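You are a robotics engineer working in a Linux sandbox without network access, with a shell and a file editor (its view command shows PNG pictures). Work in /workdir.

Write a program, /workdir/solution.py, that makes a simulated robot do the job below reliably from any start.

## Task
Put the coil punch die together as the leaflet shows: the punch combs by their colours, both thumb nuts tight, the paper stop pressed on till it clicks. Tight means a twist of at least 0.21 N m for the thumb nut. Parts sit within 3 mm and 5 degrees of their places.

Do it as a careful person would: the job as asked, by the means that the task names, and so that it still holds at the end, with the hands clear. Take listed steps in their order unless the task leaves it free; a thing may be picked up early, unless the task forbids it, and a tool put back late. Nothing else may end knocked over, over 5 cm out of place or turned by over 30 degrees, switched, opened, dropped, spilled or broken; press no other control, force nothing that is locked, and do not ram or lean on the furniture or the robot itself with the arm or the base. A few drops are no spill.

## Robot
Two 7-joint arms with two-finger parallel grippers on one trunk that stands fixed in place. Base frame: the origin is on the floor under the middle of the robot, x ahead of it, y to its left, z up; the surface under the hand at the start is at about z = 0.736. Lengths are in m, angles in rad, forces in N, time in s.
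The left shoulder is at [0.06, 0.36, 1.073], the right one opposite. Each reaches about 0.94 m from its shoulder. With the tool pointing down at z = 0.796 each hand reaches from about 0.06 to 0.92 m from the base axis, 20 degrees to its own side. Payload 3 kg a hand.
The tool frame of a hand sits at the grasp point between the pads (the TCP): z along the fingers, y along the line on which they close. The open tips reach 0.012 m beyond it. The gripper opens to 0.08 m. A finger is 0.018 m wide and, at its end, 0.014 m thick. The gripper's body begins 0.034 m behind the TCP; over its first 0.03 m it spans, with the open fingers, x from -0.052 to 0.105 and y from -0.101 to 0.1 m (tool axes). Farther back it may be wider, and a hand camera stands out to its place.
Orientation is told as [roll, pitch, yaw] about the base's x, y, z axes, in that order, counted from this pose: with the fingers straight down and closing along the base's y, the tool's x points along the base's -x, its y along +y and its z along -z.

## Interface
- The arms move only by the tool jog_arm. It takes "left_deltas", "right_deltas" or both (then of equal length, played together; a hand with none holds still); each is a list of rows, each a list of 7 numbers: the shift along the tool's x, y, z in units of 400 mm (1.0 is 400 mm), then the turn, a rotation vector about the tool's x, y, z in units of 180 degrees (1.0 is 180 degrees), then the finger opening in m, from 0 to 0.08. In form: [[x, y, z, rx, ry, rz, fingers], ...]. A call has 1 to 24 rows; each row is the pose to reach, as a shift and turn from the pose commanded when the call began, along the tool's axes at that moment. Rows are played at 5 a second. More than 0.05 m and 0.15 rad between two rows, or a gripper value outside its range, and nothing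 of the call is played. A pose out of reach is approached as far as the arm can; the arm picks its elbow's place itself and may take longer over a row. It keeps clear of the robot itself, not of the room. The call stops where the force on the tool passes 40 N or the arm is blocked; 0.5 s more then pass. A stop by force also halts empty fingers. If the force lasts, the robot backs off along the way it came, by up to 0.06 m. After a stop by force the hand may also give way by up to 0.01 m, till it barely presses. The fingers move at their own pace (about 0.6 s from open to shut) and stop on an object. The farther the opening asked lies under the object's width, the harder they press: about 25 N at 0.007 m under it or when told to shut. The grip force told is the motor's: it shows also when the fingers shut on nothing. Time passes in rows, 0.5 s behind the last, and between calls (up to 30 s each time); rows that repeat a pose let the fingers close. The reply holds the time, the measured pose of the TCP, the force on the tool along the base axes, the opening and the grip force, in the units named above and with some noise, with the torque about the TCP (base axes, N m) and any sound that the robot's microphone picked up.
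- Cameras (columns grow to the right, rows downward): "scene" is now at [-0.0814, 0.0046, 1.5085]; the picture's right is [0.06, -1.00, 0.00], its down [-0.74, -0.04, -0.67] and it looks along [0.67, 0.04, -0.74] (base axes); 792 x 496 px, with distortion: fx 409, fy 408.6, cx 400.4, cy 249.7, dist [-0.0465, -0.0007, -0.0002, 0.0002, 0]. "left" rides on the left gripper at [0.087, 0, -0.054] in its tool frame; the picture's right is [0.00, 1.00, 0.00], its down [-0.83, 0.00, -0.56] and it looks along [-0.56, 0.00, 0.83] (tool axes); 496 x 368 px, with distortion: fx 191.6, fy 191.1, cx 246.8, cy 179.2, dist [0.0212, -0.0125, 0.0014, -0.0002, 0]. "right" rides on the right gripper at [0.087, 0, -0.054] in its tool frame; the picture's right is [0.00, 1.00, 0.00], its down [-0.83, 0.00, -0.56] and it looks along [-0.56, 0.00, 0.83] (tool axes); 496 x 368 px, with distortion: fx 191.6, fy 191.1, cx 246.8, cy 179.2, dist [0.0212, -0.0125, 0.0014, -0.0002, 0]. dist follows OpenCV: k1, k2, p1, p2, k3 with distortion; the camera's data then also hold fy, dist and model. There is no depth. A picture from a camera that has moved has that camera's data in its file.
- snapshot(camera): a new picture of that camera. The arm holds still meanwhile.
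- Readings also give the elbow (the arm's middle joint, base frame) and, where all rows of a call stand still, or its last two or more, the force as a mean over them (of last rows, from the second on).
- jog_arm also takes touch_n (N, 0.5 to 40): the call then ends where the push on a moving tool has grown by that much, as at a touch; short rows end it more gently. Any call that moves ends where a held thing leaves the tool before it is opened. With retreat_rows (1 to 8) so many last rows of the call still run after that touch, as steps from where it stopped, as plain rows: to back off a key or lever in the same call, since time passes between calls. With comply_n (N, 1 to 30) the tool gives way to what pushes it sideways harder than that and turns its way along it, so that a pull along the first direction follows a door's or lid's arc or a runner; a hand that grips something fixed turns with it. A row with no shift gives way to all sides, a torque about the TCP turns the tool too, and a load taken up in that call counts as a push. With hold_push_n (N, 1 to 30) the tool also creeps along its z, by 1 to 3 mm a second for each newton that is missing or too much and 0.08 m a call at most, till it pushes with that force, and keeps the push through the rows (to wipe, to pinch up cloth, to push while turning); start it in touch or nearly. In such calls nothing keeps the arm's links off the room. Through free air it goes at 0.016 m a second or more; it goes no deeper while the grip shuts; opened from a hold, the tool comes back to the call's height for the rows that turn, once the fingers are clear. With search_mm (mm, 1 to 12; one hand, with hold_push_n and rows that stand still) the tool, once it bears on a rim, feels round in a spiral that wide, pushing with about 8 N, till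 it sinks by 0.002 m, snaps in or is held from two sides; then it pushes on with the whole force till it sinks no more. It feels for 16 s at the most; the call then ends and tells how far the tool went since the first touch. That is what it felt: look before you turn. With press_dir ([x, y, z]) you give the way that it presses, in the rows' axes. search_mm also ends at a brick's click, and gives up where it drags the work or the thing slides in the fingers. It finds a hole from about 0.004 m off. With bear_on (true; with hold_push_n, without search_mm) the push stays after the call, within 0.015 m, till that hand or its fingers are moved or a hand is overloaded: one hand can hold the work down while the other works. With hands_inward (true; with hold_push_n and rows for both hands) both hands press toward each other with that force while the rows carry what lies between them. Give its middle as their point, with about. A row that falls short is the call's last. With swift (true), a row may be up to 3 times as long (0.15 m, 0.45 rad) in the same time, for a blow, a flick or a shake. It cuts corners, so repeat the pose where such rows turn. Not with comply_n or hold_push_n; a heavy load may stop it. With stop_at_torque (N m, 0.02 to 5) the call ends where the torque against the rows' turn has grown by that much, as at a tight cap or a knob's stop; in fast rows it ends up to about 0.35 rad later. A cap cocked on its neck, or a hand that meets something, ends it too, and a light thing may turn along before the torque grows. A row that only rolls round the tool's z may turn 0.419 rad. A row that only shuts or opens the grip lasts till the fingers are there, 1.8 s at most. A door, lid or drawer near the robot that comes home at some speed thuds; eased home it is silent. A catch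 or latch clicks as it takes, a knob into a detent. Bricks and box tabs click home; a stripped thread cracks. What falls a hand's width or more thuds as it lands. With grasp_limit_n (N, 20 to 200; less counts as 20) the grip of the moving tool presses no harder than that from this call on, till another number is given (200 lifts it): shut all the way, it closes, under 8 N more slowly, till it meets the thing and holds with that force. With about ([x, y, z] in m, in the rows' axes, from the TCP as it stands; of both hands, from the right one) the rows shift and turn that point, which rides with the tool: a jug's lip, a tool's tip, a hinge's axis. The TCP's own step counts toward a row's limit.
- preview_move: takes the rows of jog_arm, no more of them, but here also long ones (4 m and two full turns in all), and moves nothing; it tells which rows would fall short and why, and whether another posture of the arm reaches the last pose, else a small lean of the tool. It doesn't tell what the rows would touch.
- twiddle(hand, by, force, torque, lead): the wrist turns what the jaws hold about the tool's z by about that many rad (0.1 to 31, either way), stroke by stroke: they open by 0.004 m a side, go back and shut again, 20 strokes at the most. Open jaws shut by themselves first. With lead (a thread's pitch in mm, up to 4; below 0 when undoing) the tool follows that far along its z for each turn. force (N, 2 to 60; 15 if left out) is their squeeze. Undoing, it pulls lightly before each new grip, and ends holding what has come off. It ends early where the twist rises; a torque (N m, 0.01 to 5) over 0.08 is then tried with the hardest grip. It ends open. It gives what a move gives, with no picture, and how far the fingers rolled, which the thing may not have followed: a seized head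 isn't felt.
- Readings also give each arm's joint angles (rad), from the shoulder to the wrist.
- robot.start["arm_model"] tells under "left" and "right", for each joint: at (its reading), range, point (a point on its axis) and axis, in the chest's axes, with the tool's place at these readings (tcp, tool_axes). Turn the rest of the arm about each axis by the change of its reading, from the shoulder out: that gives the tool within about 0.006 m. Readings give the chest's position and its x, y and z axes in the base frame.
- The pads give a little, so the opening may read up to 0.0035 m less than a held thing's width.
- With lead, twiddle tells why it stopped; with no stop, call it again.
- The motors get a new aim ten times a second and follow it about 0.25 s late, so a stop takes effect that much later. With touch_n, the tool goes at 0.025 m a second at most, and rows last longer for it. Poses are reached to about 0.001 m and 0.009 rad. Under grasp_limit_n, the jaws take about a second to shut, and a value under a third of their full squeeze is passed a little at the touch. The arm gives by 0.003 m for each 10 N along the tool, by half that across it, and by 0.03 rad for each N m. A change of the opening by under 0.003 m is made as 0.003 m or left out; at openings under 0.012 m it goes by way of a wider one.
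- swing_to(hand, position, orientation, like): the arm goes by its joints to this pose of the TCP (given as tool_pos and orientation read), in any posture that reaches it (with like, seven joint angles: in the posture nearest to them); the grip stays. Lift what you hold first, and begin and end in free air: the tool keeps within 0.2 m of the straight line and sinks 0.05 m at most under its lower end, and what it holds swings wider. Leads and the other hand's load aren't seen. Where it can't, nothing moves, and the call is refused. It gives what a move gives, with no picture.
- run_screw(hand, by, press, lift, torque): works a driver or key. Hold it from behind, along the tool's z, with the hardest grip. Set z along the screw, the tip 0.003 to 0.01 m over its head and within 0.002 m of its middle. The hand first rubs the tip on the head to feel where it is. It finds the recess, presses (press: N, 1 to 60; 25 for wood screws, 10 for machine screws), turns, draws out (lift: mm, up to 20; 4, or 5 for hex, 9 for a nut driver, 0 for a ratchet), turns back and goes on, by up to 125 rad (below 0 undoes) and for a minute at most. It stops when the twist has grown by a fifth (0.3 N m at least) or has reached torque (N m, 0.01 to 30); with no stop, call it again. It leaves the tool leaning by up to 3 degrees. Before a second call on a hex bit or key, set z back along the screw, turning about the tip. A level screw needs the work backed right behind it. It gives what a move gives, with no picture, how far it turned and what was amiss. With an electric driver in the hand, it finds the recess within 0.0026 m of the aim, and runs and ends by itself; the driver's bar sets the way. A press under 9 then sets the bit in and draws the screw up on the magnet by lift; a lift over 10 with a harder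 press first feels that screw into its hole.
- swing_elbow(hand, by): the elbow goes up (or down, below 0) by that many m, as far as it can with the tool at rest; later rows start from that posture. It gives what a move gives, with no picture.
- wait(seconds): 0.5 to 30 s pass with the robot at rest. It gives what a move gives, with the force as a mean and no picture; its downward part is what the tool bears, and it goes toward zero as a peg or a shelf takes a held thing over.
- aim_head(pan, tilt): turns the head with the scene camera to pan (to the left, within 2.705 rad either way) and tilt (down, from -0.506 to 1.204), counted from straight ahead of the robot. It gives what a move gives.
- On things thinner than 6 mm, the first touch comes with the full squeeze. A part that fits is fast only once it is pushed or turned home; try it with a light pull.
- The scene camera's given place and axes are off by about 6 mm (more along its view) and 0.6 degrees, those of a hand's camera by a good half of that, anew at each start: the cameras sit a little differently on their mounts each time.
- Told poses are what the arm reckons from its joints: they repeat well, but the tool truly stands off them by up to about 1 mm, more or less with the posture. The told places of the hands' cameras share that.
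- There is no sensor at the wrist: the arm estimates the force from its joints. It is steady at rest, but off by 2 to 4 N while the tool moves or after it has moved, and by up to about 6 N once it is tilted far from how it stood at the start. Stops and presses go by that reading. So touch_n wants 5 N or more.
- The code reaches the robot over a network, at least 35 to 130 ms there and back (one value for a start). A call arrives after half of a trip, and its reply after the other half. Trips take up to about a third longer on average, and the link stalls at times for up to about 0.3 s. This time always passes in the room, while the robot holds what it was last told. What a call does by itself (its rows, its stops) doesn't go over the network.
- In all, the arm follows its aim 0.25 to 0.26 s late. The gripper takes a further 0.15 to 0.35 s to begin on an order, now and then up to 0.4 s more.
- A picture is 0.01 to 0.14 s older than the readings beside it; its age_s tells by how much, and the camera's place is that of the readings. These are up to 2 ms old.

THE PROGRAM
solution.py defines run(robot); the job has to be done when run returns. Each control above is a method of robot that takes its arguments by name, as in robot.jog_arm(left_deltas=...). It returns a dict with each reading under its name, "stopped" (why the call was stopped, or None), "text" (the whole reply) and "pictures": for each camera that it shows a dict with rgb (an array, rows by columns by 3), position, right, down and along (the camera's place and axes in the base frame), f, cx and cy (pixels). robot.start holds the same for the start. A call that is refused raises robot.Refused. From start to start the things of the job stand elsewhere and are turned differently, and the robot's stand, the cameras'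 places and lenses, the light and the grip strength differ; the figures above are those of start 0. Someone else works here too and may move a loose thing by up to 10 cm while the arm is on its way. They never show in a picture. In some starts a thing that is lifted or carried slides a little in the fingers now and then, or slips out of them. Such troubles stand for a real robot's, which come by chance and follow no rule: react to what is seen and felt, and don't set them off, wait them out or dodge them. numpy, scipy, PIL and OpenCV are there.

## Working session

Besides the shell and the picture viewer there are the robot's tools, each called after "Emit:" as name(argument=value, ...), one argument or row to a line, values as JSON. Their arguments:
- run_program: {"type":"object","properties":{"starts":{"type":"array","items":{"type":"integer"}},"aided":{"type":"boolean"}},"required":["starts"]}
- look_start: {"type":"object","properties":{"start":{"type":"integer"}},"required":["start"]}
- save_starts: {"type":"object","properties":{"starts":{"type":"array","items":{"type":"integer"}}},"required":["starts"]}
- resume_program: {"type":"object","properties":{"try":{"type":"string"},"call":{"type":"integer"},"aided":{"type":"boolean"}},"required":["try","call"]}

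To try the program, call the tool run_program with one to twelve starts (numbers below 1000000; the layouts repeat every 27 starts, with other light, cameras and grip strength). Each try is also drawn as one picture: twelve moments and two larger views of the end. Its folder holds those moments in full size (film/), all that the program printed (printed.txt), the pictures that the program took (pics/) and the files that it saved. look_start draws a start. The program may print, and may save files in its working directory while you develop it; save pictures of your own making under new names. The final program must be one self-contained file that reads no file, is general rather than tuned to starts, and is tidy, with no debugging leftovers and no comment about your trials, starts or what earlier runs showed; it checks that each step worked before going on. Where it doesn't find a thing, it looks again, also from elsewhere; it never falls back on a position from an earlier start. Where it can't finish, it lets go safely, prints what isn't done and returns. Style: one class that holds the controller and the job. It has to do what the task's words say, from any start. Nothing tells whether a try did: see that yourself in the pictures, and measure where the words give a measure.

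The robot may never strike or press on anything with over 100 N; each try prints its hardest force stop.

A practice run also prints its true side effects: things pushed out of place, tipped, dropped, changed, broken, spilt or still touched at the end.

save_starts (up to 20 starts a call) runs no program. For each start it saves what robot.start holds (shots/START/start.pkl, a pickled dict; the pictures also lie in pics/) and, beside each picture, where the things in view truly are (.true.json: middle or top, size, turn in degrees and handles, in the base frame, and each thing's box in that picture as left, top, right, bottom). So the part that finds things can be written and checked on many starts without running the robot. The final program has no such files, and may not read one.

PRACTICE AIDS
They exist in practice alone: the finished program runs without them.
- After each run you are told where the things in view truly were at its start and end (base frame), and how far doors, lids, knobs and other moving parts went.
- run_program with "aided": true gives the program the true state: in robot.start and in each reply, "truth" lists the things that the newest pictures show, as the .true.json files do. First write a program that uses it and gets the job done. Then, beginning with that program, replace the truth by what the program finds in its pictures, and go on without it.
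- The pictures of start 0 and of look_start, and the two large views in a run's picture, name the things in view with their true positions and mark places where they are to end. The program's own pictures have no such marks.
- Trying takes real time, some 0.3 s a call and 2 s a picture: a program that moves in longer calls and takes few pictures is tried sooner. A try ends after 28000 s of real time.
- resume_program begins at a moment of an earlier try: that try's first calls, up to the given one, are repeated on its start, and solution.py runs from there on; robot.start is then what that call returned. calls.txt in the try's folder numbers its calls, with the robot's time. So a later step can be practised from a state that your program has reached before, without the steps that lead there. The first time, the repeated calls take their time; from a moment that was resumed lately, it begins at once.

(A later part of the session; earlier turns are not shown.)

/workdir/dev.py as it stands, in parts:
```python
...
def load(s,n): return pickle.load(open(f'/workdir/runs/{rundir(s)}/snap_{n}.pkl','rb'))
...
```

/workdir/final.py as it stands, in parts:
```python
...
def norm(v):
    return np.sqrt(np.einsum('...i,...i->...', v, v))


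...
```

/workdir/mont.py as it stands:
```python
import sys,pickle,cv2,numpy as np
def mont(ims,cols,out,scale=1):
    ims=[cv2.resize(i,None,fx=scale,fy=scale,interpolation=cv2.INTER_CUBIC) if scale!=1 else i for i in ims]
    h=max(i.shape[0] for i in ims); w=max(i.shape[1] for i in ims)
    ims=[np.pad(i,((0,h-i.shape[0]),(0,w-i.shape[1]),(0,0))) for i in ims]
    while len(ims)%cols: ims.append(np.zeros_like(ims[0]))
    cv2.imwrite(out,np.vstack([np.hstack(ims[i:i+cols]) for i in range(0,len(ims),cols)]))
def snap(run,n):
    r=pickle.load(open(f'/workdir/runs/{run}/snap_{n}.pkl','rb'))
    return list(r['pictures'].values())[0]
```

Emit:
run_program(
  starts=[339,340,341,342,343,344,345,346],
)

```text
start 339: the program ran to its end; ended at 1482 s after 830 calls; force stops 0; side effects: none; picture: runs/052_start339/film.png
truly, at the start (base frame, m): die shoe middle [0.678, 0.155, 0.787], turned 6.0 degrees; chip pan middle [0.525, 0.312, 0.74], turned 131.0 degrees; die plate middle [0.564, 0.502, 0.758], turned -86.0 degrees; guide plate middle [0.8, 0.349, 0.737], turned 94.0 degrees; top bar middle [0.678, 0.333, 0.742], turned 72.0 degrees; punch comb middle [0.783, 0.077, 0.749], turned -83.0 degrees; punch comb middle [0.755, -0.051, 0.767], turned -86.0 degrees; punch comb middle [0.819, -0.188, 0.753], turned 46.0 degrees; punch comb middle [0.818, -0.118, 0.752], turned 173.0 degrees; punch comb middle [0.832, -0.026, 0.751], turned -31.0 degrees; spacer ring middle [0.716, 0.012, 0.744], turned -81.0 degrees; pillar sleeve middle [0.496, 0.088, 0.741], turned -18.0 degrees; spacer ring middle [0.628, -0.002, 0.744], turned -96.0 degrees; pillar sleeve middle [0.571, 0.005, 0.751], turned -150.0 degrees; thumb nut middle [0.719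, -0.114, 0.75], turned -40.0 degrees; thumb nut middle [0.735, -0.205, 0.74], turned -47.0 degrees
truly, at the end (base frame, m): die shoe middle [0.678, 0.155, 0.787], turned 6.0 degrees; chip pan middle [0.676, 0.166, 0.756], turned -174.0 degrees; die plate middle [0.677, 0.167, 0.772], turned 6.0 degrees; guide plate middle [0.677, 0.167, 0.788], turned 6.0 degrees; top bar middle [0.677, 0.167, 0.821], turned -174.0 degrees; pillar sleeve middle [0.592, 0.158, 0.805], turned 50.0 degrees; pillar sleeve middle [0.761, 0.176, 0.805], turned -98.0 degrees; thumb nut middle [0.761, 0.176, 0.836], turned -92.0 degrees; thumb nut middle [0.592, 0.158, 0.836], turned -49.0 degrees; paper stop middle [0.609, 0.116, 0.767], turned -84.0 degrees; binding disc middle [0.574, 0.8, 0.757], turned -86.0 degrees
The thumb nut stood a twist of 0.41 N m.
The thumb nut stood a twist of 0.39 N m.
The die is put together.

start 340: the program ran to its end; ended at 1745 s after 969 calls; force stops 0; side effects: none; picture: runs/052_start340/film.png
truly, at the start (base frame, m): die shoe middle [0.633, 0.188, 0.791], turned -59.0 degrees; chip pan middle [0.454, 0.202, 0.743], turned 58.0 degrees; die plate middle [0.527, 0.456, 0.761], turned -94.0 degrees; guide plate middle [0.607, 0.45, 0.762], turned -94.0 degrees; top bar middle [0.772, 0.492, 0.747], turned -146.0 degrees; punch comb middle [0.712, 0.028, 0.755], turned -51.0 degrees; punch comb middle [0.614, -0.063, 0.752], turned 2.0 degrees; punch comb middle [0.627, -0.262, 0.757], turned -64.0 degrees; punch comb middle [0.712, -0.164, 0.756], turned -55.0 degrees; punch comb middle [0.681, -0.095, 0.752], turned -164.0 degrees; spacer ring middle [0.57, -0.017, 0.757], turned -94.0 degrees; pillar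 sleeve middle [0.486, 0.077, 0.745], turned -25.0 degrees; spacer ring middle [0.47, -0.078, 0.752], turned -102.0 degrees; pillar sleeve middle [0.382, -0.047, 0.745], turned -18.0 degrees; thumb nut middle [0.475, -0.161, 0.753], turned -87.0 degrees; thumb nut middle [0.616, -0.145, 0.753], turned 3.0 degrees
truly, at the end (base frame, m): die shoe middle [0.632, 0.188, 0.791], turned -59.0 degrees; chip pan middle [0.642, 0.194, 0.759], turned -59.0 degrees; die plate middle [0.642, 0.194, 0.775], turned -59.0 degrees; guide plate middle [0.642, 0.194, 0.792], turned -59.0 degrees; top bar middle [0.642, 0.194, 0.825], turned 121.0 degrees; punch comb middle [0.616, 0.237, 0.798], turned -59.0 degrees; punch comb middle [0.629, 0.215, 0.797], turned 121.0 degrees; punch comb middle [0.642, 0.194, 0.796], turned -59.0 degrees; punch comb middle [0.655, 0.173, 0.797], turned -59.0 degrees; punch comb middle [0.667, 0.152, 0.798], turned 121.0 degrees; spacer ring middle [0.599, 0.267, 0.783], turned -128.0 degrees; pillar sleeve middle [0.598, 0.267, 0.809], turned -18.0 degrees; pillar sleeve middle [0.685, 0.121, 0.809], turned 21.0 degrees; thumb nut middle [0.598, 0.267, 0.84], turned -74.0 degrees; thumb nut middle [0.686, 0.121, 0.84], turned 42.0 degrees; paper stop middle [0.568, 0.234, 0.77], turned -179.0 degrees
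Setback with the pan: the part is not where it was
Setback with the ring: the part has slipped out of the jaws
The thumb nut stood a twist of 0.53 N m.
The thumb nut stood a twist of 0.36 N m.
Setback with the stop: the part is not where it was
The die is put together.

start 341: the program ran to its end; ended at 1531 s after 823 calls; force stops 0; side effects: none; picture: runs/052_start341/film.png
truly, at the start (base frame, m): die shoe middle [0.671, 0.082, 0.797], turned -151.0 degrees; chip pan middle [0.491, -0.028, 0.749], turned 89.0 degrees; die plate middle [0.572, 0.336, 0.767], turned -90.0 degrees; guide plate middle [0.499, 0.28, 0.746], turned -91.0 degrees; top bar middle [0.732, 0.337, 0.768], turned -90.0 degrees; punch comb middle [0.788, -0.13, 0.761], turned -160.0 degrees; punch comb middle [0.701, -0.15, 0.758], turned -176.0 degrees; punch comb middle [0.689, -0.291, 0.758], turned -66.0 degrees; punch comb middle [0.731, -0.276, 0.777], turned -90.0 degrees; punch comb middle [0.805, -0.185, 0.761], turned -121.0 degrees; spacer ring middle [0.648, -0.154, 0.753], turned -96.0 degrees; pillar sleeve middle [0.598, -0.386, 0.751], turned 1.0 degrees; spacer ring middle [0.579, -0.139, 0.759], turned -116.0 degrees; pillar sleeve middle [0.832, -0.255, 0.751], turned 105.0 degrees; thumb nut middle [0.599, -0.197, 0.759], turned -112.0 degrees; thumb nut middle [0.612, -0.295, 0.759], turned 77.0 degrees
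truly, at the end (base frame, m): die shoe middle [0.671, 0.082, 0.797], turned -151.0 degrees; chip pan middle [0.677, 0.071, 0.765], turned 29.0 degrees; die plate middle [0.677, 0.072, 0.781], turned -152.0 degrees; guide plate middle [0.677, 0.072, 0.798], turned -152.0 degrees; top bar middle [0.677, 0.072, 0.831], turned -152.0 degrees; punch comb middle [0.721, 0.095, 0.804], turned -152.0 degrees; punch comb middle [0.699, 0.084, 0.803], turned 28.0 degrees; punch comb middle [0.677, 0.072, 0.802], turned -152.0 degrees; punch comb middle [0.655, 0.06, 0.803], turned -152.0 degrees; punch comb middle [0.633, 0.048, 0.804], turned -152.0 degrees; spacer ring middle [0.752, 0.112, 0.789], turned -67.0 degrees; pillar sleeve middle [0.602, 0.031, 0.815], turned -167.0 degrees; spacer ring middle [0.602, 0.031, 0.789], turned -156.0 degrees; pillar sleeve middle [0.752, 0.112, 0.815], turned 101.0 degrees; thumb nut middle [0.752, 0.112, 0.846], turned -78.0 degrees; thumb nut middle [0.602, 0.031, 0.846], turned 74.0 degrees
The thumb nut stood a twist of 0.44 N m.
The thumb nut stood a twist of 0.56 N m.
The die is put together.

start 342: the program ran to its end; ended at 1786 s after 990 calls; force stops 1, the hardest at 40 N; side effects: none; picture: runs/052_start342/film.png
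truly, at the start (base frame, m): die shoe middle [0.761, 0.262, 0.793], turned 100.0 degrees; chip pan middle [0.549, 0.168, 0.746], turned 35.0 degrees; die plate middle [0.56, 0.487, 0.764], turned -86.0 degrees; guide plate middle [0.613, 0.496, 0.765], turned -84.0 degrees; top bar middle [0.723, 0.505, 0.765], turned -85.0 degrees; punch comb middle [0.794, -0.006, 0.749], turned 93.0 degrees; punch comb middle [0.757, -0.064, 0.773], turned -86.0 degrees; punch comb middle [0.664, -0.113, 0.755], turned 63.0 degrees; punch comb middle [0.723, -0.14, 0.755], turned -117.0 degrees; punch comb middle [0.727, 0.024, 0.755], turned 4.0 degrees; spacer ring middle [0.626, 0.004, 0.75], turned -81.0 degrees; pillar sleeve middle [0.861, -0.129, 0.747], turned 166.0 degrees; spacer ring middle [0.715, -0.057, 0.75], turned -95.0 degrees; pillar sleeve middle [0.844, 0.099, 0.747], turned 112.0 degrees; thumb nut middle [0.592, -0.079, 0.756], turned 135.0 degrees; thumb nut middle [0.632, -0.214, 0.75], turned -87.0 degrees
truly, at the end (base frame, m): die shoe middle [0.76, 0.262, 0.793], turned 100.0 degrees; chip pan middle [0.748, 0.259, 0.762], turned -80.0 degrees; die plate middle [0.748, 0.26, 0.778], turned -80.0 degrees; guide plate middle [0.748, 0.26, 0.795], turned -80.0 degrees; top bar middle [0.749, 0.259, 0.828], turned -80.0 degrees; punch comb middle [0.757, 0.211, 0.8], turned 99.0 degrees; punch comb middle [0.744, 0.284, 0.799], turned -80.0 degrees; punch comb middle [0.749, 0.26, 0.798], turned 100.0 degrees; punch comb middle [0.753, 0.236, 0.799], turned 100.0 degrees; punch comb middle [0.74, 0.309, 0.8], turned 100.0 degrees; pillar sleeve middle [0.762, 0.176, 0.811], turned 151.0 degrees; pillar sleeve middle [0.734, 0.343, 0.811], turned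 57.0 degrees; thumb nut middle [0.734, 0.343, 0.843], turned 146.0 degrees; thumb nut middle [0.763, 0.176, 0.843], turned 22.0 degrees; paper stop middle [0.803, 0.195, 0.773], turned 98.0 degrees; binding disc middle [0.568, 0.785, 0.763], turned -86.0 degrees
Setback with the comb: the part has slipped out of the jaws
The thumb nut stood a twist of 0.58 N m.
The thumb nut stood a twist of 0.47 N m.
A hand was stopped by force at 1691 s.
The die is put together.

start 343: the program ran to its end; ended at 1872 s after 1086 calls; force stops 0; side effects: none; picture: runs/052_start343/film.png
truly, at the start (base frame, m): die shoe middle [0.541, 0.169, 0.788], turned 78.0 degrees; chip pan middle [0.421, 0.304, 0.74], turned -81.0 degrees; die plate middle [0.529, 0.422, 0.758], turned -93.0 degrees; guide plate middle [0.59, 0.417, 0.759], turned -92.0 degrees; top bar middle [0.67, 0.413, 0.759], turned -92.0 degrees; punch comb middle [0.595, 0.003, 0.752], turned 5.0 degrees; punch comb middle [0.613, -0.137, 0.749], turned -177.0 degrees; punch comb middle [0.708, -0.24, 0.754], turned -57.0 degrees; punch comb middle [0.662, -0.219, 0.763], turned 107.0 degrees; punch comb middle [0.669, -0.098, 0.749], turned -174.0 degrees; spacer ring middle [0.471, -0.061, 0.744], turned -88.0 degrees; pillar sleeve middle [0.673, 0.089, 0.742], turned 98.0 degrees; spacer ring middle [0.521, -0.102, 0.744], turned -112.0 degrees; pillar sleeve middle [0.443, 0.193, 0.742], turned 161.0 degrees; thumb nut middle [0.558, -0.212, 0.75], turned -127.0 degrees; thumb nut middle [0.469, -0.298, 0.746], turned 170.0 degrees
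truly, at the end (base frame, m): die shoe middle [0.54, 0.169, 0.788], turned 78.0 degrees; chip pan middle [0.529, 0.171, 0.756], turned -102.0 degrees; die plate middle [0.529, 0.172, 0.772], turned -102.0 degrees; guide plate middle [0.529, 0.171, 0.789], turned -102.0 degrees; top bar middle [0.528, 0.172, 0.822], turned -102.0 degrees; thumb nut middle [0.51, 0.088, 0.837], turned -112.0 degrees; thumb nut middle [0.547, 0.254, 0.837], turned 46.0 degrees; paper stop middle [0.555, 0.091, 0.767], turned -52.0 degrees; binding disc middle [0.552, 0.715, 0.758], turned -92.0 degrees; binding disc middle [0.554, 0.76, 0.758], turned -92.0 degrees; binding disc middle [0.556, 0.806, 0.758], turned -92.0 degrees
Setback with the plate: the part has slipped out of the jaws
The thumb nut stood a twist of 0.46 N m.
The thumb nut stood a twist of 0.40 N m.
Setback with the stop: the part has slipped out of the jaws
The die is put together.

start 344: the program ran to its end; ended at 1769 s after 969 calls; force stops 0; side effects: none; picture: runs/052_start344/film.png
truly, at the start (base frame, m): die shoe middle [0.693, 0.272, 0.806], turned -2.0 degrees; chip pan middle [0.598, 0.06, 0.758], turned 12.0 degrees; die plate middle [0.657, 0.487, 0.776], turned -88.0 degrees; guide plate middle [0.726, 0.46, 0.777], turned -90.0 degrees; top bar middle [0.806, 0.461, 0.777], turned -90.0 degrees; punch comb middle [0.796, 0.022, 0.767], turned -88.0 degrees; punch comb middle [0.895, -0.131, 0.771], turned -32.0 degrees; punch comb middle [0.804, -0.239, 0.772], turned -18.0 degrees; punch comb middle [0.872, -0.214, 0.771], turned 41.0 degrees; punch comb middle [0.765, -0.042, 0.767], turned 110.0 degrees; spacer ring middle [0.642, -0.028, 0.762], turned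 -115.0 degrees; pillar sleeve middle [0.601, 0.137, 0.76], turned -33.0 degrees; spacer ring middle [0.707, -0.045, 0.762], turned -94.0 degrees; pillar sleeve middle [0.738, 0.087, 0.76], turned 60.0 degrees; thumb nut middle [0.718, -0.184, 0.768], turned 84.0 degrees; thumb nut middle [0.724, -0.258, 0.764], turned 1.0 degrees
truly, at the end (base frame, m): die shoe middle [0.693, 0.272, 0.806], turned -2.0 degrees; die plate middle [0.693, 0.284, 0.79], turned -2.0 degrees; guide plate middle [0.693, 0.284, 0.807], turned -2.0 degrees; top bar middle [0.693, 0.284, 0.84], turned -2.0 degrees; spacer ring middle [0.608, 0.286, 0.798], turned -57.0 degrees; pillar sleeve middle [0.608, 0.287, 0.824], turned 13.0 degrees; thumb nut middle [0.778, 0.282, 0.855], turned 106.0 degrees; thumb nut middle [0.608, 0.287, 0.855], turned 179.0 degrees; paper stop middle [0.619, 0.243, 0.785], turned -76.0 degrees
Setback with the comb: the part is not where it was
The thumb nut stood a twist of 0.48 N m.
The thumb nut stood a twist of 0.52 N m.
The die is put together.

start 345: the program ran to its end; ended at 1782 s after 963 calls; force stops 0; side effects: none; picture: runs/052_start345/film.png
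truly, at the start (base frame, m): die shoe middle [0.672, 0.101, 0.796], turned 16.0 degrees; chip pan middle [0.5, 0.302, 0.749], turned -95.0 degrees; die plate middle [0.603, 0.404, 0.767], turned -84.0 degrees; guide plate middle [0.835, 0.489, 0.746], turned -60.0 degrees; top bar middle [0.743, 0.418, 0.768], turned -86.0 degrees; punch comb middle [0.765, -0.076, 0.758], turned -58.0 degrees; punch comb middle [0.74, -0.188, 0.767], turned 27.0 degrees; punch comb middle [0.777, -0.267, 0.758], turned -160.0 degrees; punch comb middle [0.772, -0.222, 0.762], turned -26.0 degrees; punch comb middle [0.865, -0.127, 0.76], turned -60.0 degrees; spacer ring middle [0.729, -0.079, 0.753], turned -80.0 degrees; pillar sleeve middle [0.578, -0.302, 0.75], turned 98.0 degrees; spacer ring middle [0.758, -0.123, 0.753], turned -91.0 degrees; pillar sleeve middle [0.661, -0.318, 0.75], turned 112.0 degrees; thumb nut middle [0.645, -0.113, 0.759], turned -132.0 degrees; thumb nut middle [0.655, -0.204, 0.759], turned 11.0 degrees
truly, at the end (base frame, m): die shoe middle [0.672, 0.101, 0.796], turned 16.0 degrees; die plate middle [0.669, 0.112, 0.781], turned 16.0 degrees; guide plate middle [0.669, 0.112, 0.798], turned 17.0 degrees; top bar middle [0.669, 0.113, 0.831], turned -164.0 degrees; pillar sleeve middle [0.587, 0.088, 0.814], turned 90.0 degrees; thumb nut middle [0.75, 0.137, 0.846], turned -145.0 degrees; thumb nut middle [0.587, 0.089, 0.846], turned 38.0 degrees; paper stop middle [0.611, 0.051, 0.776], turned -44.0 degrees; binding disc middle [0.59, 0.695, 0.766], turned -84.0 degrees; binding disc middle [0.585, 0.741, 0.766], turned -84.0 degrees; binding disc middle [0.579, 0.787, 0.766], turned -84.0 degrees
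Setback with the comb: the part is not where it was
Setback with the comb: the part is not where it was
Setback with the sleeve: the part has slipped out of the jaws
The thumb nut stood a twist of 0.29 N m.
The thumb nut stood a twist of 0.30 N m.
The die is put together.

start 346: the program ran to its end; ended at 1883 s after 1095 calls; force stops 0; side effects: none; picture: runs/052_start346/film.png
truly, at the start (base frame, m): die shoe middle [0.735, 0.156, 0.797], turned -86.0 degrees; chip pan middle [0.553, 0.117, 0.749], turned -97.0 degrees; die plate middle [0.573, 0.435, 0.767], turned -83.0 degrees; guide plate middle [0.483, 0.473, 0.746], turned 78.0 degrees; top bar middle [0.792, 0.481, 0.755], turned 16.0 degrees; punch comb middle [0.727, -0.008, 0.758], turned -41.0 degrees; punch comb middle [0.76, -0.123, 0.777], turned -87.0 degrees; punch comb middle [0.846, -0.269, 0.763], turned 59.0 degrees; punch comb middle [0.816, -0.191, 0.762], turned -68.0 degrees; punch comb middle [0.795, -0.081, 0.758], turned -69.0 degrees; spacer ring middle [0.675, -0.031, 0.763], turned -87.0 degrees; pillar sleeve middle [0.836, 0.114, 0.751], turned 13.0 degrees; spacer ring middle [0.636, -0.134, 0.753], turned -97.0 degrees; pillar sleeve middle [0.51, 0.227, 0.751], turned -154.0 degrees; thumb nut middle [0.616, -0.077, 0.759], turned -99.0 degrees; thumb nut middle [0.618, -0.211, 0.759], turned -54.0 degrees
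truly, at the end (base frame, m): die shoe middle [0.734, 0.156, 0.797], turned -86.0 degrees; chip pan middle [0.746, 0.156, 0.765], turned -87.0 degrees; die plate middle [0.746, 0.157, 0.781], turned -86.0 degrees; guide plate middle [0.746, 0.156, 0.798], turned 93.0 degrees; top bar middle [0.746, 0.157, 0.831], turned -87.0 degrees; punch comb middle [0.743, 0.206, 0.804], turned 94.0 degrees; spacer ring middle [0.741, 0.241, 0.789], turned -56.0 degrees; pillar sleeve middle [0.751, 0.071, 0.815], turned -44.0 degrees; pillar sleeve middle [0.741, 0.242, 0.815], turned -161.0 degrees; thumb nut middle [0.741, 0.241, 0.846], turned -83.0 degrees; thumb nut middle [0.751, 0.072, 0.846], turned -93.0 degrees; paper stop middle [0.699, 0.226, 0.776], turned -168.0 degrees; binding disc middle [0.588, 0.73, 0.767], turned -87.0 degrees; binding disc middle [0.586, 0.776, 0.767], turned -87.0 degrees
Setback with the comb: the yellow comb is not home yet
Setback with the sleeve: the part is not where it was
The thumb nut stood a twist of 0.29 N m.
The thumb nut stood a twist of 0.42 N m.
Setback with the stop: the part is not where it was
The die is put together.
```

```bash
cd /workdir; awk '$2>1655 && $2<1720 {printf "%s %s %s(%.1f); ",$1,$2,$4,$2-p} {p=$2}' runs/052_start342/calls.txt; awk '$2<1695 && $4=="snapshot"{n++} END{print "\n" n}' runs/052_start342/calls.txt
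python - <<'EOF'
import glob,cv2,json,numpy as np,sys
sys.path.insert(0,'/workdir')
from mont import mont
# view of the finished die: the late picture that sees the comb row most from the side
die={339:(.677,.167,.805,6),340:(.642,.194,.809,121),341:(.677,.072,.815,28),342:(.749,.259,.811,100),343:(.528,.172,.806,78),344:(.693,.284,.824,-2),345:(.669,.113,.814,16),346:(.746,.157,.815,93)}
ims=[]
for s,(x,y,z,a) in die.items():
    F=sorted(glob.glob(f'/workdir/runs/052_start{s}/pics/*.json'),key=lambda f:int(f.split('/')[-1].split('_')[0]))
    P=np.array([x,y,z]); n=np.array([-np.sin(np.radians(a)),np.cos(np.radians(a)),0]); best=None
    for k,f in enumerate(F[-16:]):
        j=json.load(open(f)); d=P-j['position']; c=np.array([j['right'],j['down'],j['along']])@d
        if c[2]<.03 or 'scene' in f: continue
        u,v=j['f']*c[0]/c[2]+j['cx'],j['f']*c[1]/c[2]+j['cy']
        if not(20<u<476 and 15<v<300): continue
        sc=abs(d@n)**2/np.linalg.norm(d)**3*(1+k/8)
        if best is None or sc>best[0]: best=(sc,f,int(u),int(v))
    _,f,u,v=best; i=cv2.imread(glob.glob(f[:-4]+'[pj][np]g')[0]); v=np.clip(v,110,258); u=np.clip(u,170,326)
    c=np.ascontiguousarray(i[v-110:v+110,u-170:u+170][::-1,::-1]); cv2.putText(c,'%d %d/%d'%(s,F.index(f)+1,len(F)),(2,14),0,.5,(0,255,255)); ims.append(c)
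mont(ims,4,'/workdir/tmp/m.png')
EOF
```

```text
902 1656.4 jog_arm(1.4); 903 1658.2 jog_arm(1.8); 904 1659.5 jog_arm(1.3); 905 1660.8 swing_to(1.3); 906 1662.1 swing_to(1.3); 907 1663.7 jog_arm(1.6); 908 1664.8 wait(1.1); 909 1665.0 snapshot(0.2); 910 1667.3 swing_to(2.3); 911 1669.3 swing_to(2.0); 912 1670.4 wait(1.1); 913 1670.5 snapshot(0.1); 914 1672.6 swing_to(2.1); 915 1674.6 swing_to(2.0); 916 1675.7 wait(1.1); 917 1675.8 snapshot(0.1); 918 1681.2 swing_to(5.4); 919 1683.6 swing_to(2.4); 920 1684.7 wait(1.1); 921 1684.7 snapshot(0.0); 922 1686.5 jog_arm(1.8); 923 1687.2 jog_arm(0.7); 924 1689.8 jog_arm(2.6); 925 1691.0 jog_arm(1.2); 926 1692.1 wait(1.1); 927 1692.2 snapshot(0.1); 928 1694.0 jog_arm(1.8); 929 1695.1 wait(1.1); 930 1695.2 snapshot(0.1); 931 1696.8 swing_to(1.6); 932 1697.9 swing_to(1.1); 933 1699.3 swing_to(1.4); 934 1700.7 swing_to(1.4); 935 1701.5 swing_to(0.8); 936 1705.9 jog_arm(4.4); 937 1707.0 wait(1.1); 938 1707.1 snapshot(0.1); 939 1708.3 jog_arm(1.2); 940 1711.6 jog_arm(3.3); 941 1713.4 jog_arm(1.8); 942 1714.9 jog_arm(1.5); 943 1716.7 jog_arm(1.8); 944 1718.8 jog_arm(2.1); 
143
```

View /workdir/tmp/m.png

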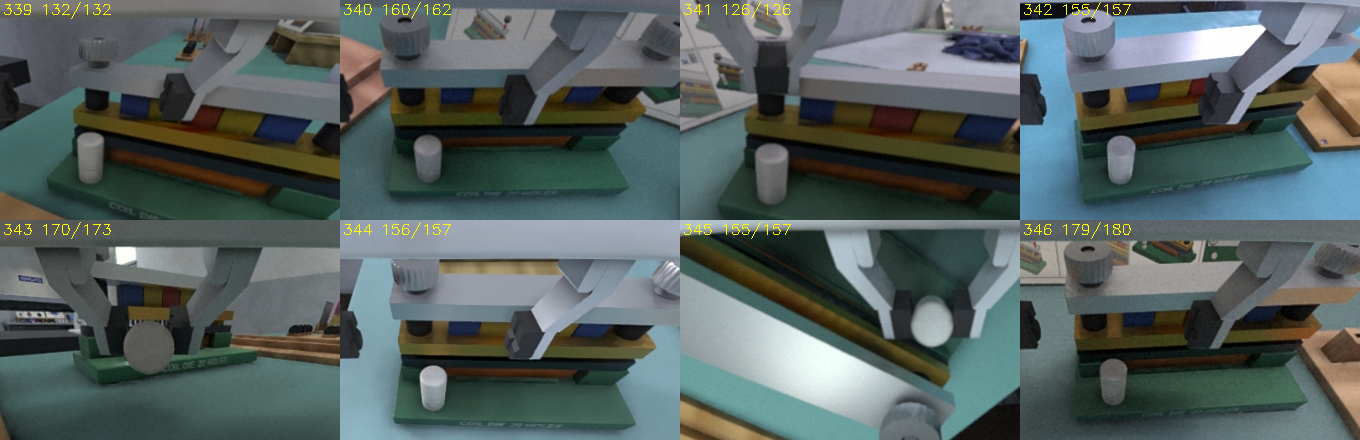

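```bash
cd /workdir && cmp solution.py old/final_052.py
```

```text
(no output)
```

Emit:
run_program(
  starts=[347,348,349,350,353,354,355,384],
)

```text
start 347: the program ran to its end; ended at 1496 s after 831 calls; force stops 0; side effects: none; picture: runs/053_start347/film.png
truly, at the start (base frame, m): die shoe middle [0.599, 0.034, 0.793], turned -88.0 degrees; chip pan middle [0.482, 0.008, 0.746], turned 96.0 degrees; die plate middle [0.537, 0.336, 0.764], turned -95.0 degrees; guide plate middle [0.448, 0.302, 0.743], turned -80.0 degrees; top bar middle [0.727, 0.148, 0.743], turned -105.0 degrees; punch comb middle [0.717, -0.154, 0.757], turned -71.0 degrees; punch comb middle [0.653, -0.214, 0.773], turned -162.0 degrees; punch comb middle [0.696, -0.326, 0.759], turned 101.0 degrees; punch comb middle [0.644, -0.263, 0.773], turned 14.0 degrees; punch comb middle [0.71, -0.198, 0.757], turned -50.0 degrees; spacer ring middle [0.523, -0.147, 0.75], turned -92.0 degrees; pillar sleeve middle [0.524, -0.293, 0.757], turned 32.0 degrees; spacer ring middle [0.479, -0.132, 0.756], turned -100.0 degrees; pillar sleeve middle [0.406, -0.077, 0.747], turned 9.0 degrees; thumb nut middle [0.578, -0.262, 0.756], turned -3.0 degrees; thumb nut middle [0.502, -0.224, 0.756], turned -10.0 degrees
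truly, at the end (base frame, m): die shoe middle [0.599, 0.034, 0.793], turned -88.0 degrees; chip pan middle [0.611, 0.034, 0.762], turned 92.0 degrees; die plate middle [0.611, 0.035, 0.778], turned -88.0 degrees; guide plate middle [0.611, 0.035, 0.795], turned -89.0 degrees; top bar middle [0.611, 0.035, 0.828], turned -89.0 degrees; punch comb middle [0.612, -0.015, 0.8], turned -88.0 degrees; punch comb middle [0.61, 0.06, 0.799], turned -88.0 degrees; punch comb middle [0.611, 0.035, 0.798], turned 92.0 degrees; punch comb middle [0.611, 0.01, 0.799], turned 91.0 degrees; punch comb middle [0.609, 0.084, 0.8], turned -88.0 degrees; pillar sleeve middle [0.613, -0.051, 0.811], turned 80.0 degrees; spacer ring middle [0.608, 0.12, 0.786], turned -75.0 degrees; pillar sleeve middle [0.608, 0.12, 0.811], turned 40.0 degrees; thumb nut middle [0.613, -0.05, 0.843], turned 5.0 degrees; thumb nut middle [0.608, 0.119, 0.843], turned -14.0 degrees; paper stop middle [0.566, 0.106, 0.773], turned -162.0 degrees
Setback with the ring: the part is not where it was
The thumb nut stood a twist of 0.46 N m.
The thumb nut stood a twist of 0.51 N m.
The die is put together.

start 348: the program ran to its end; ended at 1808 s after 961 calls; force stops 0; side effects: none; picture: runs/053_start348/film.png
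truly, at the start (base frame, m): die shoe middle [0.665, 0.1, 0.789], turned -94.0 degrees; chip pan middle [0.517, 0.176, 0.742], turned 166.0 degrees; die plate middle [0.569, 0.417, 0.76], turned -97.0 degrees; guide plate middle [0.458, 0.36, 0.739], turned -107.0 degrees; top bar middle [0.794, 0.429, 0.747], turned -167.0 degrees; punch comb middle [0.75, -0.035, 0.753], turned 17.0 degrees; punch comb middle [0.683, -0.173, 0.751], turned -35.0 degrees; punch comb middle [0.671, -0.272, 0.751], turned -14.0 degrees; punch comb middle [0.722, -0.251, 0.755], turned 50.0 degrees; punch comb middle [0.723, -0.112, 0.753], turned -137.0 degrees; spacer ring middle [0.634, -0.099, 0.746], turned -77.0 degrees; pillar sleeve middle [0.498, 0.073, 0.743], turned -83.0 degrees; spacer ring middle [0.507, -0.124, 0.751], turned -82.0 degrees; pillar sleeve middle [0.389, -0.131, 0.743], turned 60.0 degrees; thumb nut middle [0.577, -0.204, 0.752], turned -110.0 degrees; thumb nut middle [0.59, -0.297, 0.746], turned -178.0 degrees
truly, at the end (base frame, m): die shoe middle [0.665, 0.1, 0.789], turned -94.0 degrees; chip pan middle [0.676, 0.101, 0.758], turned 86.0 degrees; die plate middle [0.676, 0.099, 0.774], turned -94.0 degrees; guide plate middle [0.676, 0.099, 0.791], turned -94.0 degrees; top bar middle [0.677, 0.099, 0.824], turned 86.0 degrees; spacer ring middle [0.682, 0.184, 0.782], turned 29.0 degrees; pillar sleeve middle [0.682, 0.185, 0.807], turned -79.0 degrees; thumb nut middle [0.682, 0.184, 0.839], turned -107.0 degrees; thumb nut middle [0.671, 0.015, 0.839], turned -165.0 degrees; paper stop middle [0.639, 0.175, 0.769], turned 162.0 degrees; binding disc middle [0.635, 0.708, 0.759], turned -97.0 degrees
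Setback with the ring: the part is not where it was
Setback with the plate: the part has slipped out of the jaws
The thumb nut stood a twist of 0.39 N m.
The thumb nut stood a twist of 0.40 N m.
The die is put together.

start 349: the program ran to its end; ended at 1895 s after 956 calls; force stops 0; side effects: none; picture: runs/053_start349/film.png
truly, at the start (base frame, m): die shoe middle [0.775, 0.124, 0.805], turned 88.0 degrees; chip pan middle [0.565, 0.119, 0.758], turned 130.0 degrees; die plate middle [0.683, 0.405, 0.776], turned -95.0 degrees; guide plate middle [0.741, 0.398, 0.777], turned -95.0 degrees; top bar middle [0.82, 0.391, 0.777], turned -95.0 degrees; punch comb middle [0.778, -0.029, 0.769], turned 143.0 degrees; punch comb middle [0.797, -0.158, 0.767], turned 27.0 degrees; punch comb middle [0.784, -0.232, 0.781], turned -82.0 degrees; punch comb middle [0.838, -0.219, 0.77], turned 120.0 degrees; punch comb middle [0.732, -0.138, 0.767], turned -70.0 degrees; spacer ring middle [0.644, -0.09, 0.762], turned -76.0 degrees; pillar sleeve middle [0.851, -0.033, 0.759], turned 87.0 degrees; spacer ring middle [0.642, -0.146, 0.762], turned -85.0 degrees; pillar sleeve middle [0.548, -0.296, 0.763], turned -118.0 degrees; thumb nut middle [0.711, -0.228, 0.768], turned -105.0 degrees; thumb nut middle [0.656, -0.24, 0.768], turned 161.0 degrees
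truly, at the end (base frame, m): die shoe middle [0.743, 0.117, 0.805], turned 71.0 degrees; chip pan middle [0.732, 0.121, 0.774], turned 71.0 degrees; die plate middle [0.732, 0.121, 0.79], turned -109.0 degrees; guide plate middle [0.732, 0.121, 0.806], turned -109.0 degrees; top bar middle [0.732, 0.121, 0.839], turned -109.0 degrees; punch comb middle [0.716, 0.075, 0.812], turned 71.0 degrees; punch comb middle [0.74, 0.145, 0.811], turned 71.0 degrees; punch comb middle [0.732, 0.121, 0.81], turned -109.0 degrees; punch comb middle [0.724, 0.098, 0.811], turned -109.0 degrees; punch comb middle [0.748, 0.168, 0.812], turned 71.0 degrees; pillar sleeve middle [0.76, 0.201, 0.823], turned 130.0 degrees; pillar sleeve middle [0.703, 0.04, 0.823], turned -94.0 degrees; thumb nut middle [0.76, 0.201, 0.854], turned -111.0 degrees; thumb nut middle [0.704, 0.041, 0.854], turned 131.0 degrees; paper stop middle [0.748, 0.038, 0.785], turned 26.0 degrees
Setback with the ring: the jaws did not close on the part
The thumb nut stood a twist of 0.53 N m.
The thumb nut stood a twist of 0.50 N m.
The die is put together.

start 350: the program ran to its end; ended at 1649 s after 891 calls; force stops 0; side effects: none; picture: runs/053_start350/film.png
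truly, at the start (base frame, m): die shoe middle [0.644, -0.005, 0.799], turned -157.0 degrees; chip pan middle [0.477, 0.164, 0.752], turned 136.0 degrees; die plate middle [0.54, 0.323, 0.77], turned -87.0 degrees; guide plate middle [0.608, 0.319, 0.771], turned -91.0 degrees; top bar middle [0.726, 0.412, 0.759], turned 112.0 degrees; punch comb middle [0.757, -0.152, 0.763], turned -17.0 degrees; punch comb middle [0.768, -0.25, 0.764], turned 84.0 degrees; punch comb middle [0.73, -0.325, 0.765], turned -103.0 degrees; punch comb middle [0.716, -0.271, 0.76], turned 148.0 degrees; punch comb middle [0.679, -0.175, 0.78], turned 22.0 degrees; spacer ring middle [0.532, -0.172, 0.756], turned -96.0 degrees; pillar sleeve middle [0.764, -0.205, 0.753], turned 41.0 degrees; spacer ring middle [0.511, -0.219, 0.763], turned -72.0 degrees; pillar sleeve middle [0.479, -0.057, 0.753], turned 172.0 degrees; thumb nut middle [0.549, -0.305, 0.762], turned 81.0 degrees; thumb nut middle [0.645, -0.29, 0.762], turned 152.0 degrees
truly, at the end (base frame, m): die shoe middle [0.644, -0.005, 0.799], turned -157.0 degrees; chip pan middle [0.647, -0.016, 0.768], turned 24.0 degrees; die plate middle [0.649, -0.015, 0.784], turned -156.0 degrees; guide plate middle [0.649, -0.016, 0.801], turned -157.0 degrees; top bar middle [0.649, -0.016, 0.834], turned 23.0 degrees; pillar sleeve middle [0.57, -0.049, 0.817], turned 36.0 degrees; pillar sleeve middle [0.726, 0.018, 0.817], turned 133.0 degrees; thumb nut middle [0.57, -0.049, 0.849], turned 84.0 degrees; thumb nut middle [0.726, 0.018, 0.849], turned -174.0 degrees; paper stop middle [0.698, 0.053, 0.779], turned 126.0 degrees; binding disc middle [0.564, 0.616, 0.769], turned -91.0 degrees; binding disc middle [0.565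, 0.662, 0.769], turned -91.0 degrees; binding disc middle [0.566, 0.708, 0.769], turned -91.0 degrees; binding disc middle [0.567, 0.754, 0.769], turned -91.0 degrees; binding disc middle [0.644, 0.637, 0.769], turned -91.0 degrees; binding disc middle [0.645, 0.683, 0.769], turned -91.0 degrees
Setback with the comb: the jaws did not close on the part
Setback with the sleeve: the part is not where it was
The thumb nut stood a twist of 0.53 N m.
The thumb nut stood a twist of 0.72 N m.
The die is put together.

start 353: the program ran to its end; ended at 1947 s after 1109 calls; force stops 0; side effects: none; picture: runs/053_start353/film.png
truly, at the start (base frame, m): die shoe middle [0.74, 0.168, 0.794], turned -124.0 degrees; chip pan middle [0.576, 0.197, 0.746], turned 109.0 degrees; die plate middle [0.618, 0.435, 0.764], turned -83.0 degrees; guide plate middle [0.696, 0.449, 0.765], turned -81.0 degrees; top bar middle [0.777, 0.454, 0.765], turned -83.0 degrees; punch comb middle [0.861, 0.009, 0.755], turned -38.0 degrees; punch comb middle [0.803, -0.077, 0.755], turned 28.0 degrees; punch comb middle [0.821, -0.196, 0.755], turned -177.0 degrees; punch comb middle [0.693, -0.071, 0.755], turned 93.0 degrees; punch comb middle [0.87, -0.078, 0.755], turned 117.0 degrees; spacer ring middle [0.748, -0.022, 0.76], turned -83.0 degrees; pillar sleeve middle [0.687, 0.033, 0.748], turned 12.0 degrees; spacer ring middle [0.75, -0.131, 0.75], turned -77.0 degrees; pillar sleeve middle [0.572, 0.057, 0.748], turned 163.0 degrees; thumb nut middle [0.684, -0.172, 0.756], turned -120.0 degrees; thumb nut middle [0.744, -0.229, 0.756], turned 166.0 degrees
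truly, at the end (base frame, m): die shoe middle [0.74, 0.168, 0.794], turned -124.0 degrees; chip pan middle [0.749, 0.161, 0.762], turned 56.0 degrees; die plate middle [0.75, 0.162, 0.778], turned -124.0 degrees; guide plate middle [0.75, 0.161, 0.795], turned -124.0 degrees; top bar middle [0.75, 0.161, 0.828], turned -124.0 degrees; punch comb middle [0.722, 0.12, 0.801], turned -124.0 degrees; pillar sleeve middle [0.703, 0.091, 0.812], turned 114.0 degrees; thumb nut middle [0.702, 0.091, 0.843], turned -124.0 degrees; thumb nut middle [0.797, 0.232, 0.843], turned -119.0 degrees; paper stop middle [0.754, 0.245, 0.773], turned 131.0 degrees; binding disc middle [0.613, 0.733, 0.763], turned -83.0 degrees; binding disc middle [0.607, 0.778, 0.763], turned -83.0 degrees
The thumb nut stood a twist of 0.43 N m.
The thumb nut stood a twist of 0.44 N m.
The die is put together.

start 354: the program ran to its end; ended at 1760 s after 960 calls; force stops 0; side effects: none; picture: runs/053_start354/film.png
truly, at the start (base frame, m): die shoe middle [0.581, 0.055, 0.794], turned 164.0 degrees; chip pan middle [0.45, 0.273, 0.746], turned 68.0 degrees; die plate middle [0.558, 0.37, 0.764], turned -90.0 degrees; guide plate middle [0.706, 0.389, 0.753], turned -179.0 degrees; top bar middle [0.796, 0.213, 0.743], turned 95.0 degrees; punch comb middle [0.773, -0.032, 0.758], turned -84.0 degrees; punch comb middle [0.776, -0.239, 0.755], turned -154.0 degrees; punch comb middle [0.809, -0.338, 0.76], turned -77.0 degrees; punch comb middle [0.819, -0.252, 0.759], turned -18.0 degrees; punch comb middle [0.782, -0.162, 0.758], turned -79.0 degrees; spacer ring middle [0.602, -0.117, 0.75], turned -113.0 degrees; pillar sleeve middle [0.657, 0.194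, 0.748], turned 32.0 degrees; spacer ring middle [0.644, -0.202, 0.75], turned -82.0 degrees; pillar sleeve middle [0.712, -0.339, 0.748], turned 137.0 degrees; thumb nut middle [0.593, -0.17, 0.756], turned -151.0 degrees; thumb nut middle [0.659, -0.315, 0.756], turned 90.0 degrees
truly, at the end (base frame, m): die shoe middle [0.581, 0.055, 0.794], turned 164.0 degrees; die plate middle [0.578, 0.044, 0.778], turned -16.0 degrees; guide plate middle [0.578, 0.044, 0.795], turned 164.0 degrees; top bar middle [0.578, 0.044, 0.828], turned 164.0 degrees; thumb nut middle [0.496, 0.067, 0.843], turned -121.0 degrees; thumb nut middle [0.66, 0.021, 0.843], turned 76.0 degrees; paper stop middle [0.659, 0.065, 0.773], turned -164.0 degrees; binding disc middle [0.566, 0.662, 0.763], turned -87.0 degrees; binding disc middle [0.564, 0.708, 0.763], turned -87.0 degrees; binding disc middle [0.562, 0.754, 0.763], turned -87.0 degrees; binding disc middle [0.56, 0.8, 0.763], turned -87.0 degrees; binding disc middle [0.645, 0.689, 0.763], turned -87.0 degrees
Setback with the plate: the part is not where it was
The thumb nut stood a twist of 0.47 N m.
The thumb nut stood a twist of 0.44 N m.
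The die is put together.

start 355: the program ran to its end; ended at 1466 s after 793 calls; force stops 0; side effects: none; picture: runs/053_start355/film.png
truly, at the start (base frame, m): die shoe middle [0.6, 0.181, 0.794], turned 99.0 degrees; chip pan middle [0.728, 0.233, 0.747], turned 110.0 degrees; die plate middle [0.557, 0.431, 0.765], turned -89.0 degrees; guide plate middle [0.467, 0.275, 0.744], turned -100.0 degrees; top bar middle [0.724, 0.409, 0.754], turned 178.0 degrees; punch comb middle [0.789, -0.019, 0.758], turned 124.0 degrees; punch comb middle [0.681, -0.15, 0.756], turned -18.0 degrees; punch comb middle [0.792, -0.2, 0.76], turned -53.0 degrees; punch comb middle [0.718, -0.181, 0.774], turned -89.0 degrees; punch comb middle [0.78, -0.134, 0.758], turned 104.0 degrees; spacer ring middle [0.657, -0.045, 0.751], turned -102.0 degrees; pillar sleeve middle [0.501, 0.128, 0.748], turned -50.0 degrees; spacer ring middle [0.582, -0.137, 0.751], turned -86.0 degrees; pillar sleeve middle [0.5, 0.064, 0.748], turned -167.0 degrees; thumb nut middle [0.573, -0.088, 0.757], turned -13.0 degrees; thumb nut middle [0.653, -0.212, 0.757], turned -148.0 degrees
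truly, at the end (base frame, m): die shoe middle [0.6, 0.181, 0.794], turned 99.0 degrees; chip pan middle [0.589, 0.178, 0.763], turned 99.0 degrees; die plate middle [0.588, 0.179, 0.779], turned -81.0 degrees; guide plate middle [0.589, 0.179, 0.796], turned -81.0 degrees; top bar middle [0.588, 0.179, 0.828], turned 99.0 degrees; punch comb middle [0.581, 0.228, 0.801], turned 99.0 degrees; punch comb middle [0.585, 0.204, 0.8], turned 99.0 degrees; punch comb middle [0.588, 0.179, 0.799], turned -81.0 degrees; punch comb middle [0.592, 0.155, 0.8], turned -81.0 degrees; punch comb middle [0.596, 0.13, 0.801], turned -81.0 degrees; pillar sleeve middle [0.601, 0.095, 0.812], turned -117.0 degrees; spacer ring middle [0.576, 0.263, 0.787], turned -65.0 degrees; thumb nut middle [0.575, 0.263, 0.843], turned 11.0 degrees; thumb nut middle [0.601, 0.095, 0.843], turned -141.0 degrees; paper stop middle [0.642, 0.114, 0.774], turned 24.0 degrees; binding disc middle [0.584, 0.727, 0.764], turned -89.0 degrees
The thumb nut stood a twist of 0.54 N m.
The thumb nut stood a twist of 0.60 N m.
The die is put together.

start 384: the program ran to its end; ended at 2093 s after 1188 calls; force stops 0; side effects: none; picture: runs/053_start384/film.png
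truly, at the start (base frame, m): die shoe middle [0.779, -0.048, 0.805], turned -9.0 degrees; chip pan middle [0.588, 0.077, 0.758], turned 104.0 degrees; die plate middle [0.706, 0.26, 0.776], turned -95.0 degrees; guide plate middle [0.818, 0.254, 0.777], turned -96.0 degrees; top bar middle [0.933, 0.313, 0.76], turned -88.0 degrees; punch comb middle [0.868, -0.183, 0.769], turned 135.0 degrees; punch comb middle [0.833, -0.322, 0.767], turned 177.0 degrees; punch comb middle [0.833, -0.389, 0.767], turned -67.0 degrees; punch comb middle [0.875, -0.374, 0.77], turned 51.0 degrees; punch comb middle [0.758, -0.288, 0.767], turned 73.0 degrees; spacer ring middle [0.736, -0.214, 0.772], turned -95.0 degrees; pillar sleeve middle [0.659, -0.455, 0.76], turned -6.0 degrees; spacer ring middle [0.7, -0.319, 0.762], turned -78.0 degrees; pillar sleeve middle [0.635, -0.207, 0.769], turned 27.0 degrees; thumb nut middle [0.682, -0.252, 0.768], turned -96.0 degrees; thumb nut middle [0.753, -0.396, 0.768], turned -137.0 degrees
truly, at the end (base frame, m): die shoe middle [0.691, -0.048, 0.805], turned 5.0 degrees; chip pan middle [0.689, -0.037, 0.774], turned 6.0 degrees; die plate middle [0.69, -0.036, 0.79], turned -174.0 degrees; guide plate middle [0.69, -0.036, 0.807], turned 6.0 degrees; top bar middle [0.69, -0.036, 0.84], turned -174.0 degrees; punch comb middle [0.739, -0.032, 0.812], turned -174.0 degrees; punch comb middle [0.715, -0.034, 0.811], turned 5.0 degrees; punch comb middle [0.69, -0.037, 0.81], turned 6.0 degrees; punch comb middle [0.665, -0.039, 0.811], turned 6.0 degrees; punch comb middle [0.64, -0.041, 0.812], turned 6.0 degrees; pillar sleeve middle [0.774, -0.028, 0.823], turned -69.0 degrees; pillar sleeve middle [0.605, -0.044, 0.823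], turned 22.0 degrees; thumb nut middle [0.605, -0.044, 0.855], turned -78.0 degrees; thumb nut middle [0.774, -0.028, 0.855], turned -124.0 degrees; paper stop middle [0.621, -0.086, 0.785], turned 148.0 degrees
Setback with the comb: the part has slipped out of the jaws
Setback with the comb: the part is not where it was
The thumb nut stood a twist of 0.46 N m.
The thumb nut stood a twist of 0.39 N m.
The die is put together.
```

```bash
cd /workdir && export OMP_NUM_THREADS=1
cmp solution.py old/final_052.py && echo "solution = tested version"; grep -n "^import\|^from\|^class \|^def run" solution.py; grep -n -i -E "open\(|truth|note\(|/workdir|pickle|imwrite|start [0-9]|trial|debug" solution.py | head
python - <<'EOF'
import glob,cv2,json,numpy as np,sys
sys.path.insert(0,'/workdir')
from mont import mont
die={339:(.677,.167,.821,6),343:(.528,.172,.822,78),344:(.693,.284,.84,-2),345:(.669,.113,.831,16),346:(.746,.157,.831,93),348:(.677,.099,.824,86),350:(.649,-.016,.834,23),353:(.75,.161,.828,56),354:(.578,.044,.828,164)}
ims=[]
for s,(x,y,z,a) in die.items():
    F=sorted(glob.glob(f'/workdir/runs/05[23]_start{s}/pics/*.json'),key=lambda f:int(f.split('/')[-1].split('_')[0]))
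    P=np.array([x,y,z-.014])+np.outer(np.arange(-2,3)*.0248,[np.cos(np.radians(a)),np.sin(np.radians(a)),0]); best=None
    for f in F[-48:]:
        j=json.load(open(f)); c=(P-j['position'])@np.array([j['right'],j['down'],j['along']]).T
        if c[:,2].min()<.03 or 'scene' in f: continue
        u,v=np.int32(j['f']*c[:,0]/c[:,2]+j['cx']),np.int32(j['f']*c[:,1]/c[:,2]+j['cy'])
        if u.min()<5 or u.max()>490 or v.min()<5 or v.max()>330: continue
        i=cv2.imread(glob.glob(f[:-4]+'[pj][np]g')[0]); sat=cv2.cvtColor(cv2.blur(i,(3,3)),cv2.COLOR_BGR2HSV)[v,u,1]
        sc=min(int(sat.min()),110)**2*np.hypot(np.diff(u),np.diff(v)).min()**.5
        if best is None or sc>best[0]: best=(sc,f,i,u[2],v[2])
    _,f,i,u,v=best; v=np.clip(v,80,288); u=np.clip(u,130,366)
    c=np.ascontiguousarray(i[v-80:v+80,u-130:u+130][::-1,::-1]); cv2.putText(c,str(s),(2,14),0,.5,(0,255,255)); ims.append(c)
mont(ims,3,'/workdir/tmp/m.png')
EOF
```

```text
solution = tested version
7:import itertools
8:from functools import partial
9:from types import SimpleNamespace as Record
11:import cv2
12:import numpy as np
13:from scipy.linalg import block_diag
14:from scipy.spatial.transform import Rotation
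1453:class DieAssembler:
2385:def run(robot):
```

View /workdir/tmp/m.png

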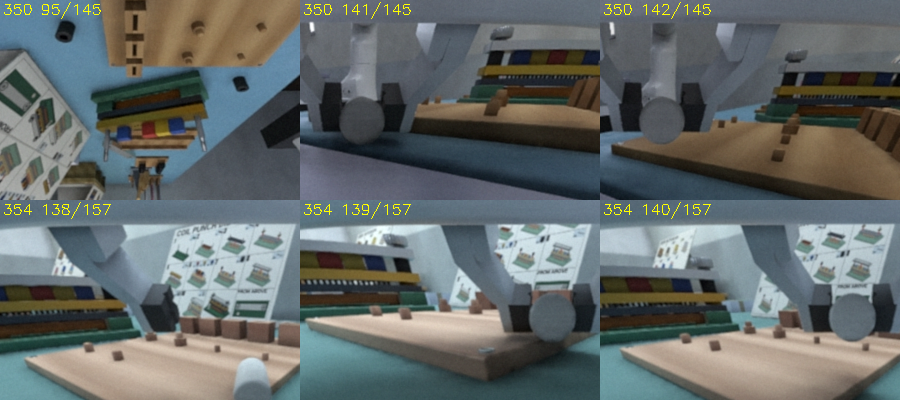

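```bash
cd /workdir && export OMP_NUM_THREADS=1 && cmp solution.py old/final_052.py && echo "solution = tested version"; python - <<'EOF'
import glob,cv2,json,numpy as np,sys
sys.path.insert(0,'/workdir')
from mont import mont
ims=[]
for s,(x,y,z,a) in {350:(.649,-.016,.834,23),354:(.578,.044,.828,164)}.items():
    F=sorted(glob.glob(f'/workdir/runs/053_start{s}/pics/*.json'),key=lambda f:int(f.split('/')[-1].split('_')[0]))
    P=np.array([x,y,z-.014])+np.outer(np.arange(-2,3)*.0248,[np.cos(np.radians(a)),np.sin(np.radians(a)),0]); C=[]
    for f in F[-60:]:
        j=json.load(open(f)); c=(P-j['position'])@np.array([j['right'],j['down'],j['along']]).T
        if c[:,2].min()<.03 or 'scene' in f: continue
        u,v=np.int32(j['f']*c[:,0]/c[:,2]+j['cx']),np.int32(j['f']*c[:,1]/c[:,2]+j['cy'])
        ok=(u>0)&(u<495)&(v>0)&(v<367)
        if ok.sum()<3: continue
        i=cv2.imread(glob.glob(f[:-4]+'[pj][np]g')[0]); h=cv2.cvtColor(cv2.blur(i,(3,3)),cv2.COLOR_BGR2HSV)[v[ok],u[ok]].astype(int)
        C.append((int(((np.abs(np.diff(h[:,0]))>12)&(h[1:,1]>90)&(h[:-1,1]>90)).sum()),F.index(f),i,u[2],v[2]))
    for _,k,i,u,v in sorted(C,key=lambda c:c[:2])[-3:]:
        v=np.clip(v,100,268); u=np.clip(u,150,346)
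        c=np.ascontiguousarray(i[v-100:v+100,u-150:u+150][::-1,::-1]); cv2.putText(c,'%d %d/%d'%(s,k+1,len(F)),(2,14),0,.5,(0,255,255)); ims.append(c)
mont(ims,3,'/workdir/tmp/m.png')
EOF
```

```text
solution = tested version
```

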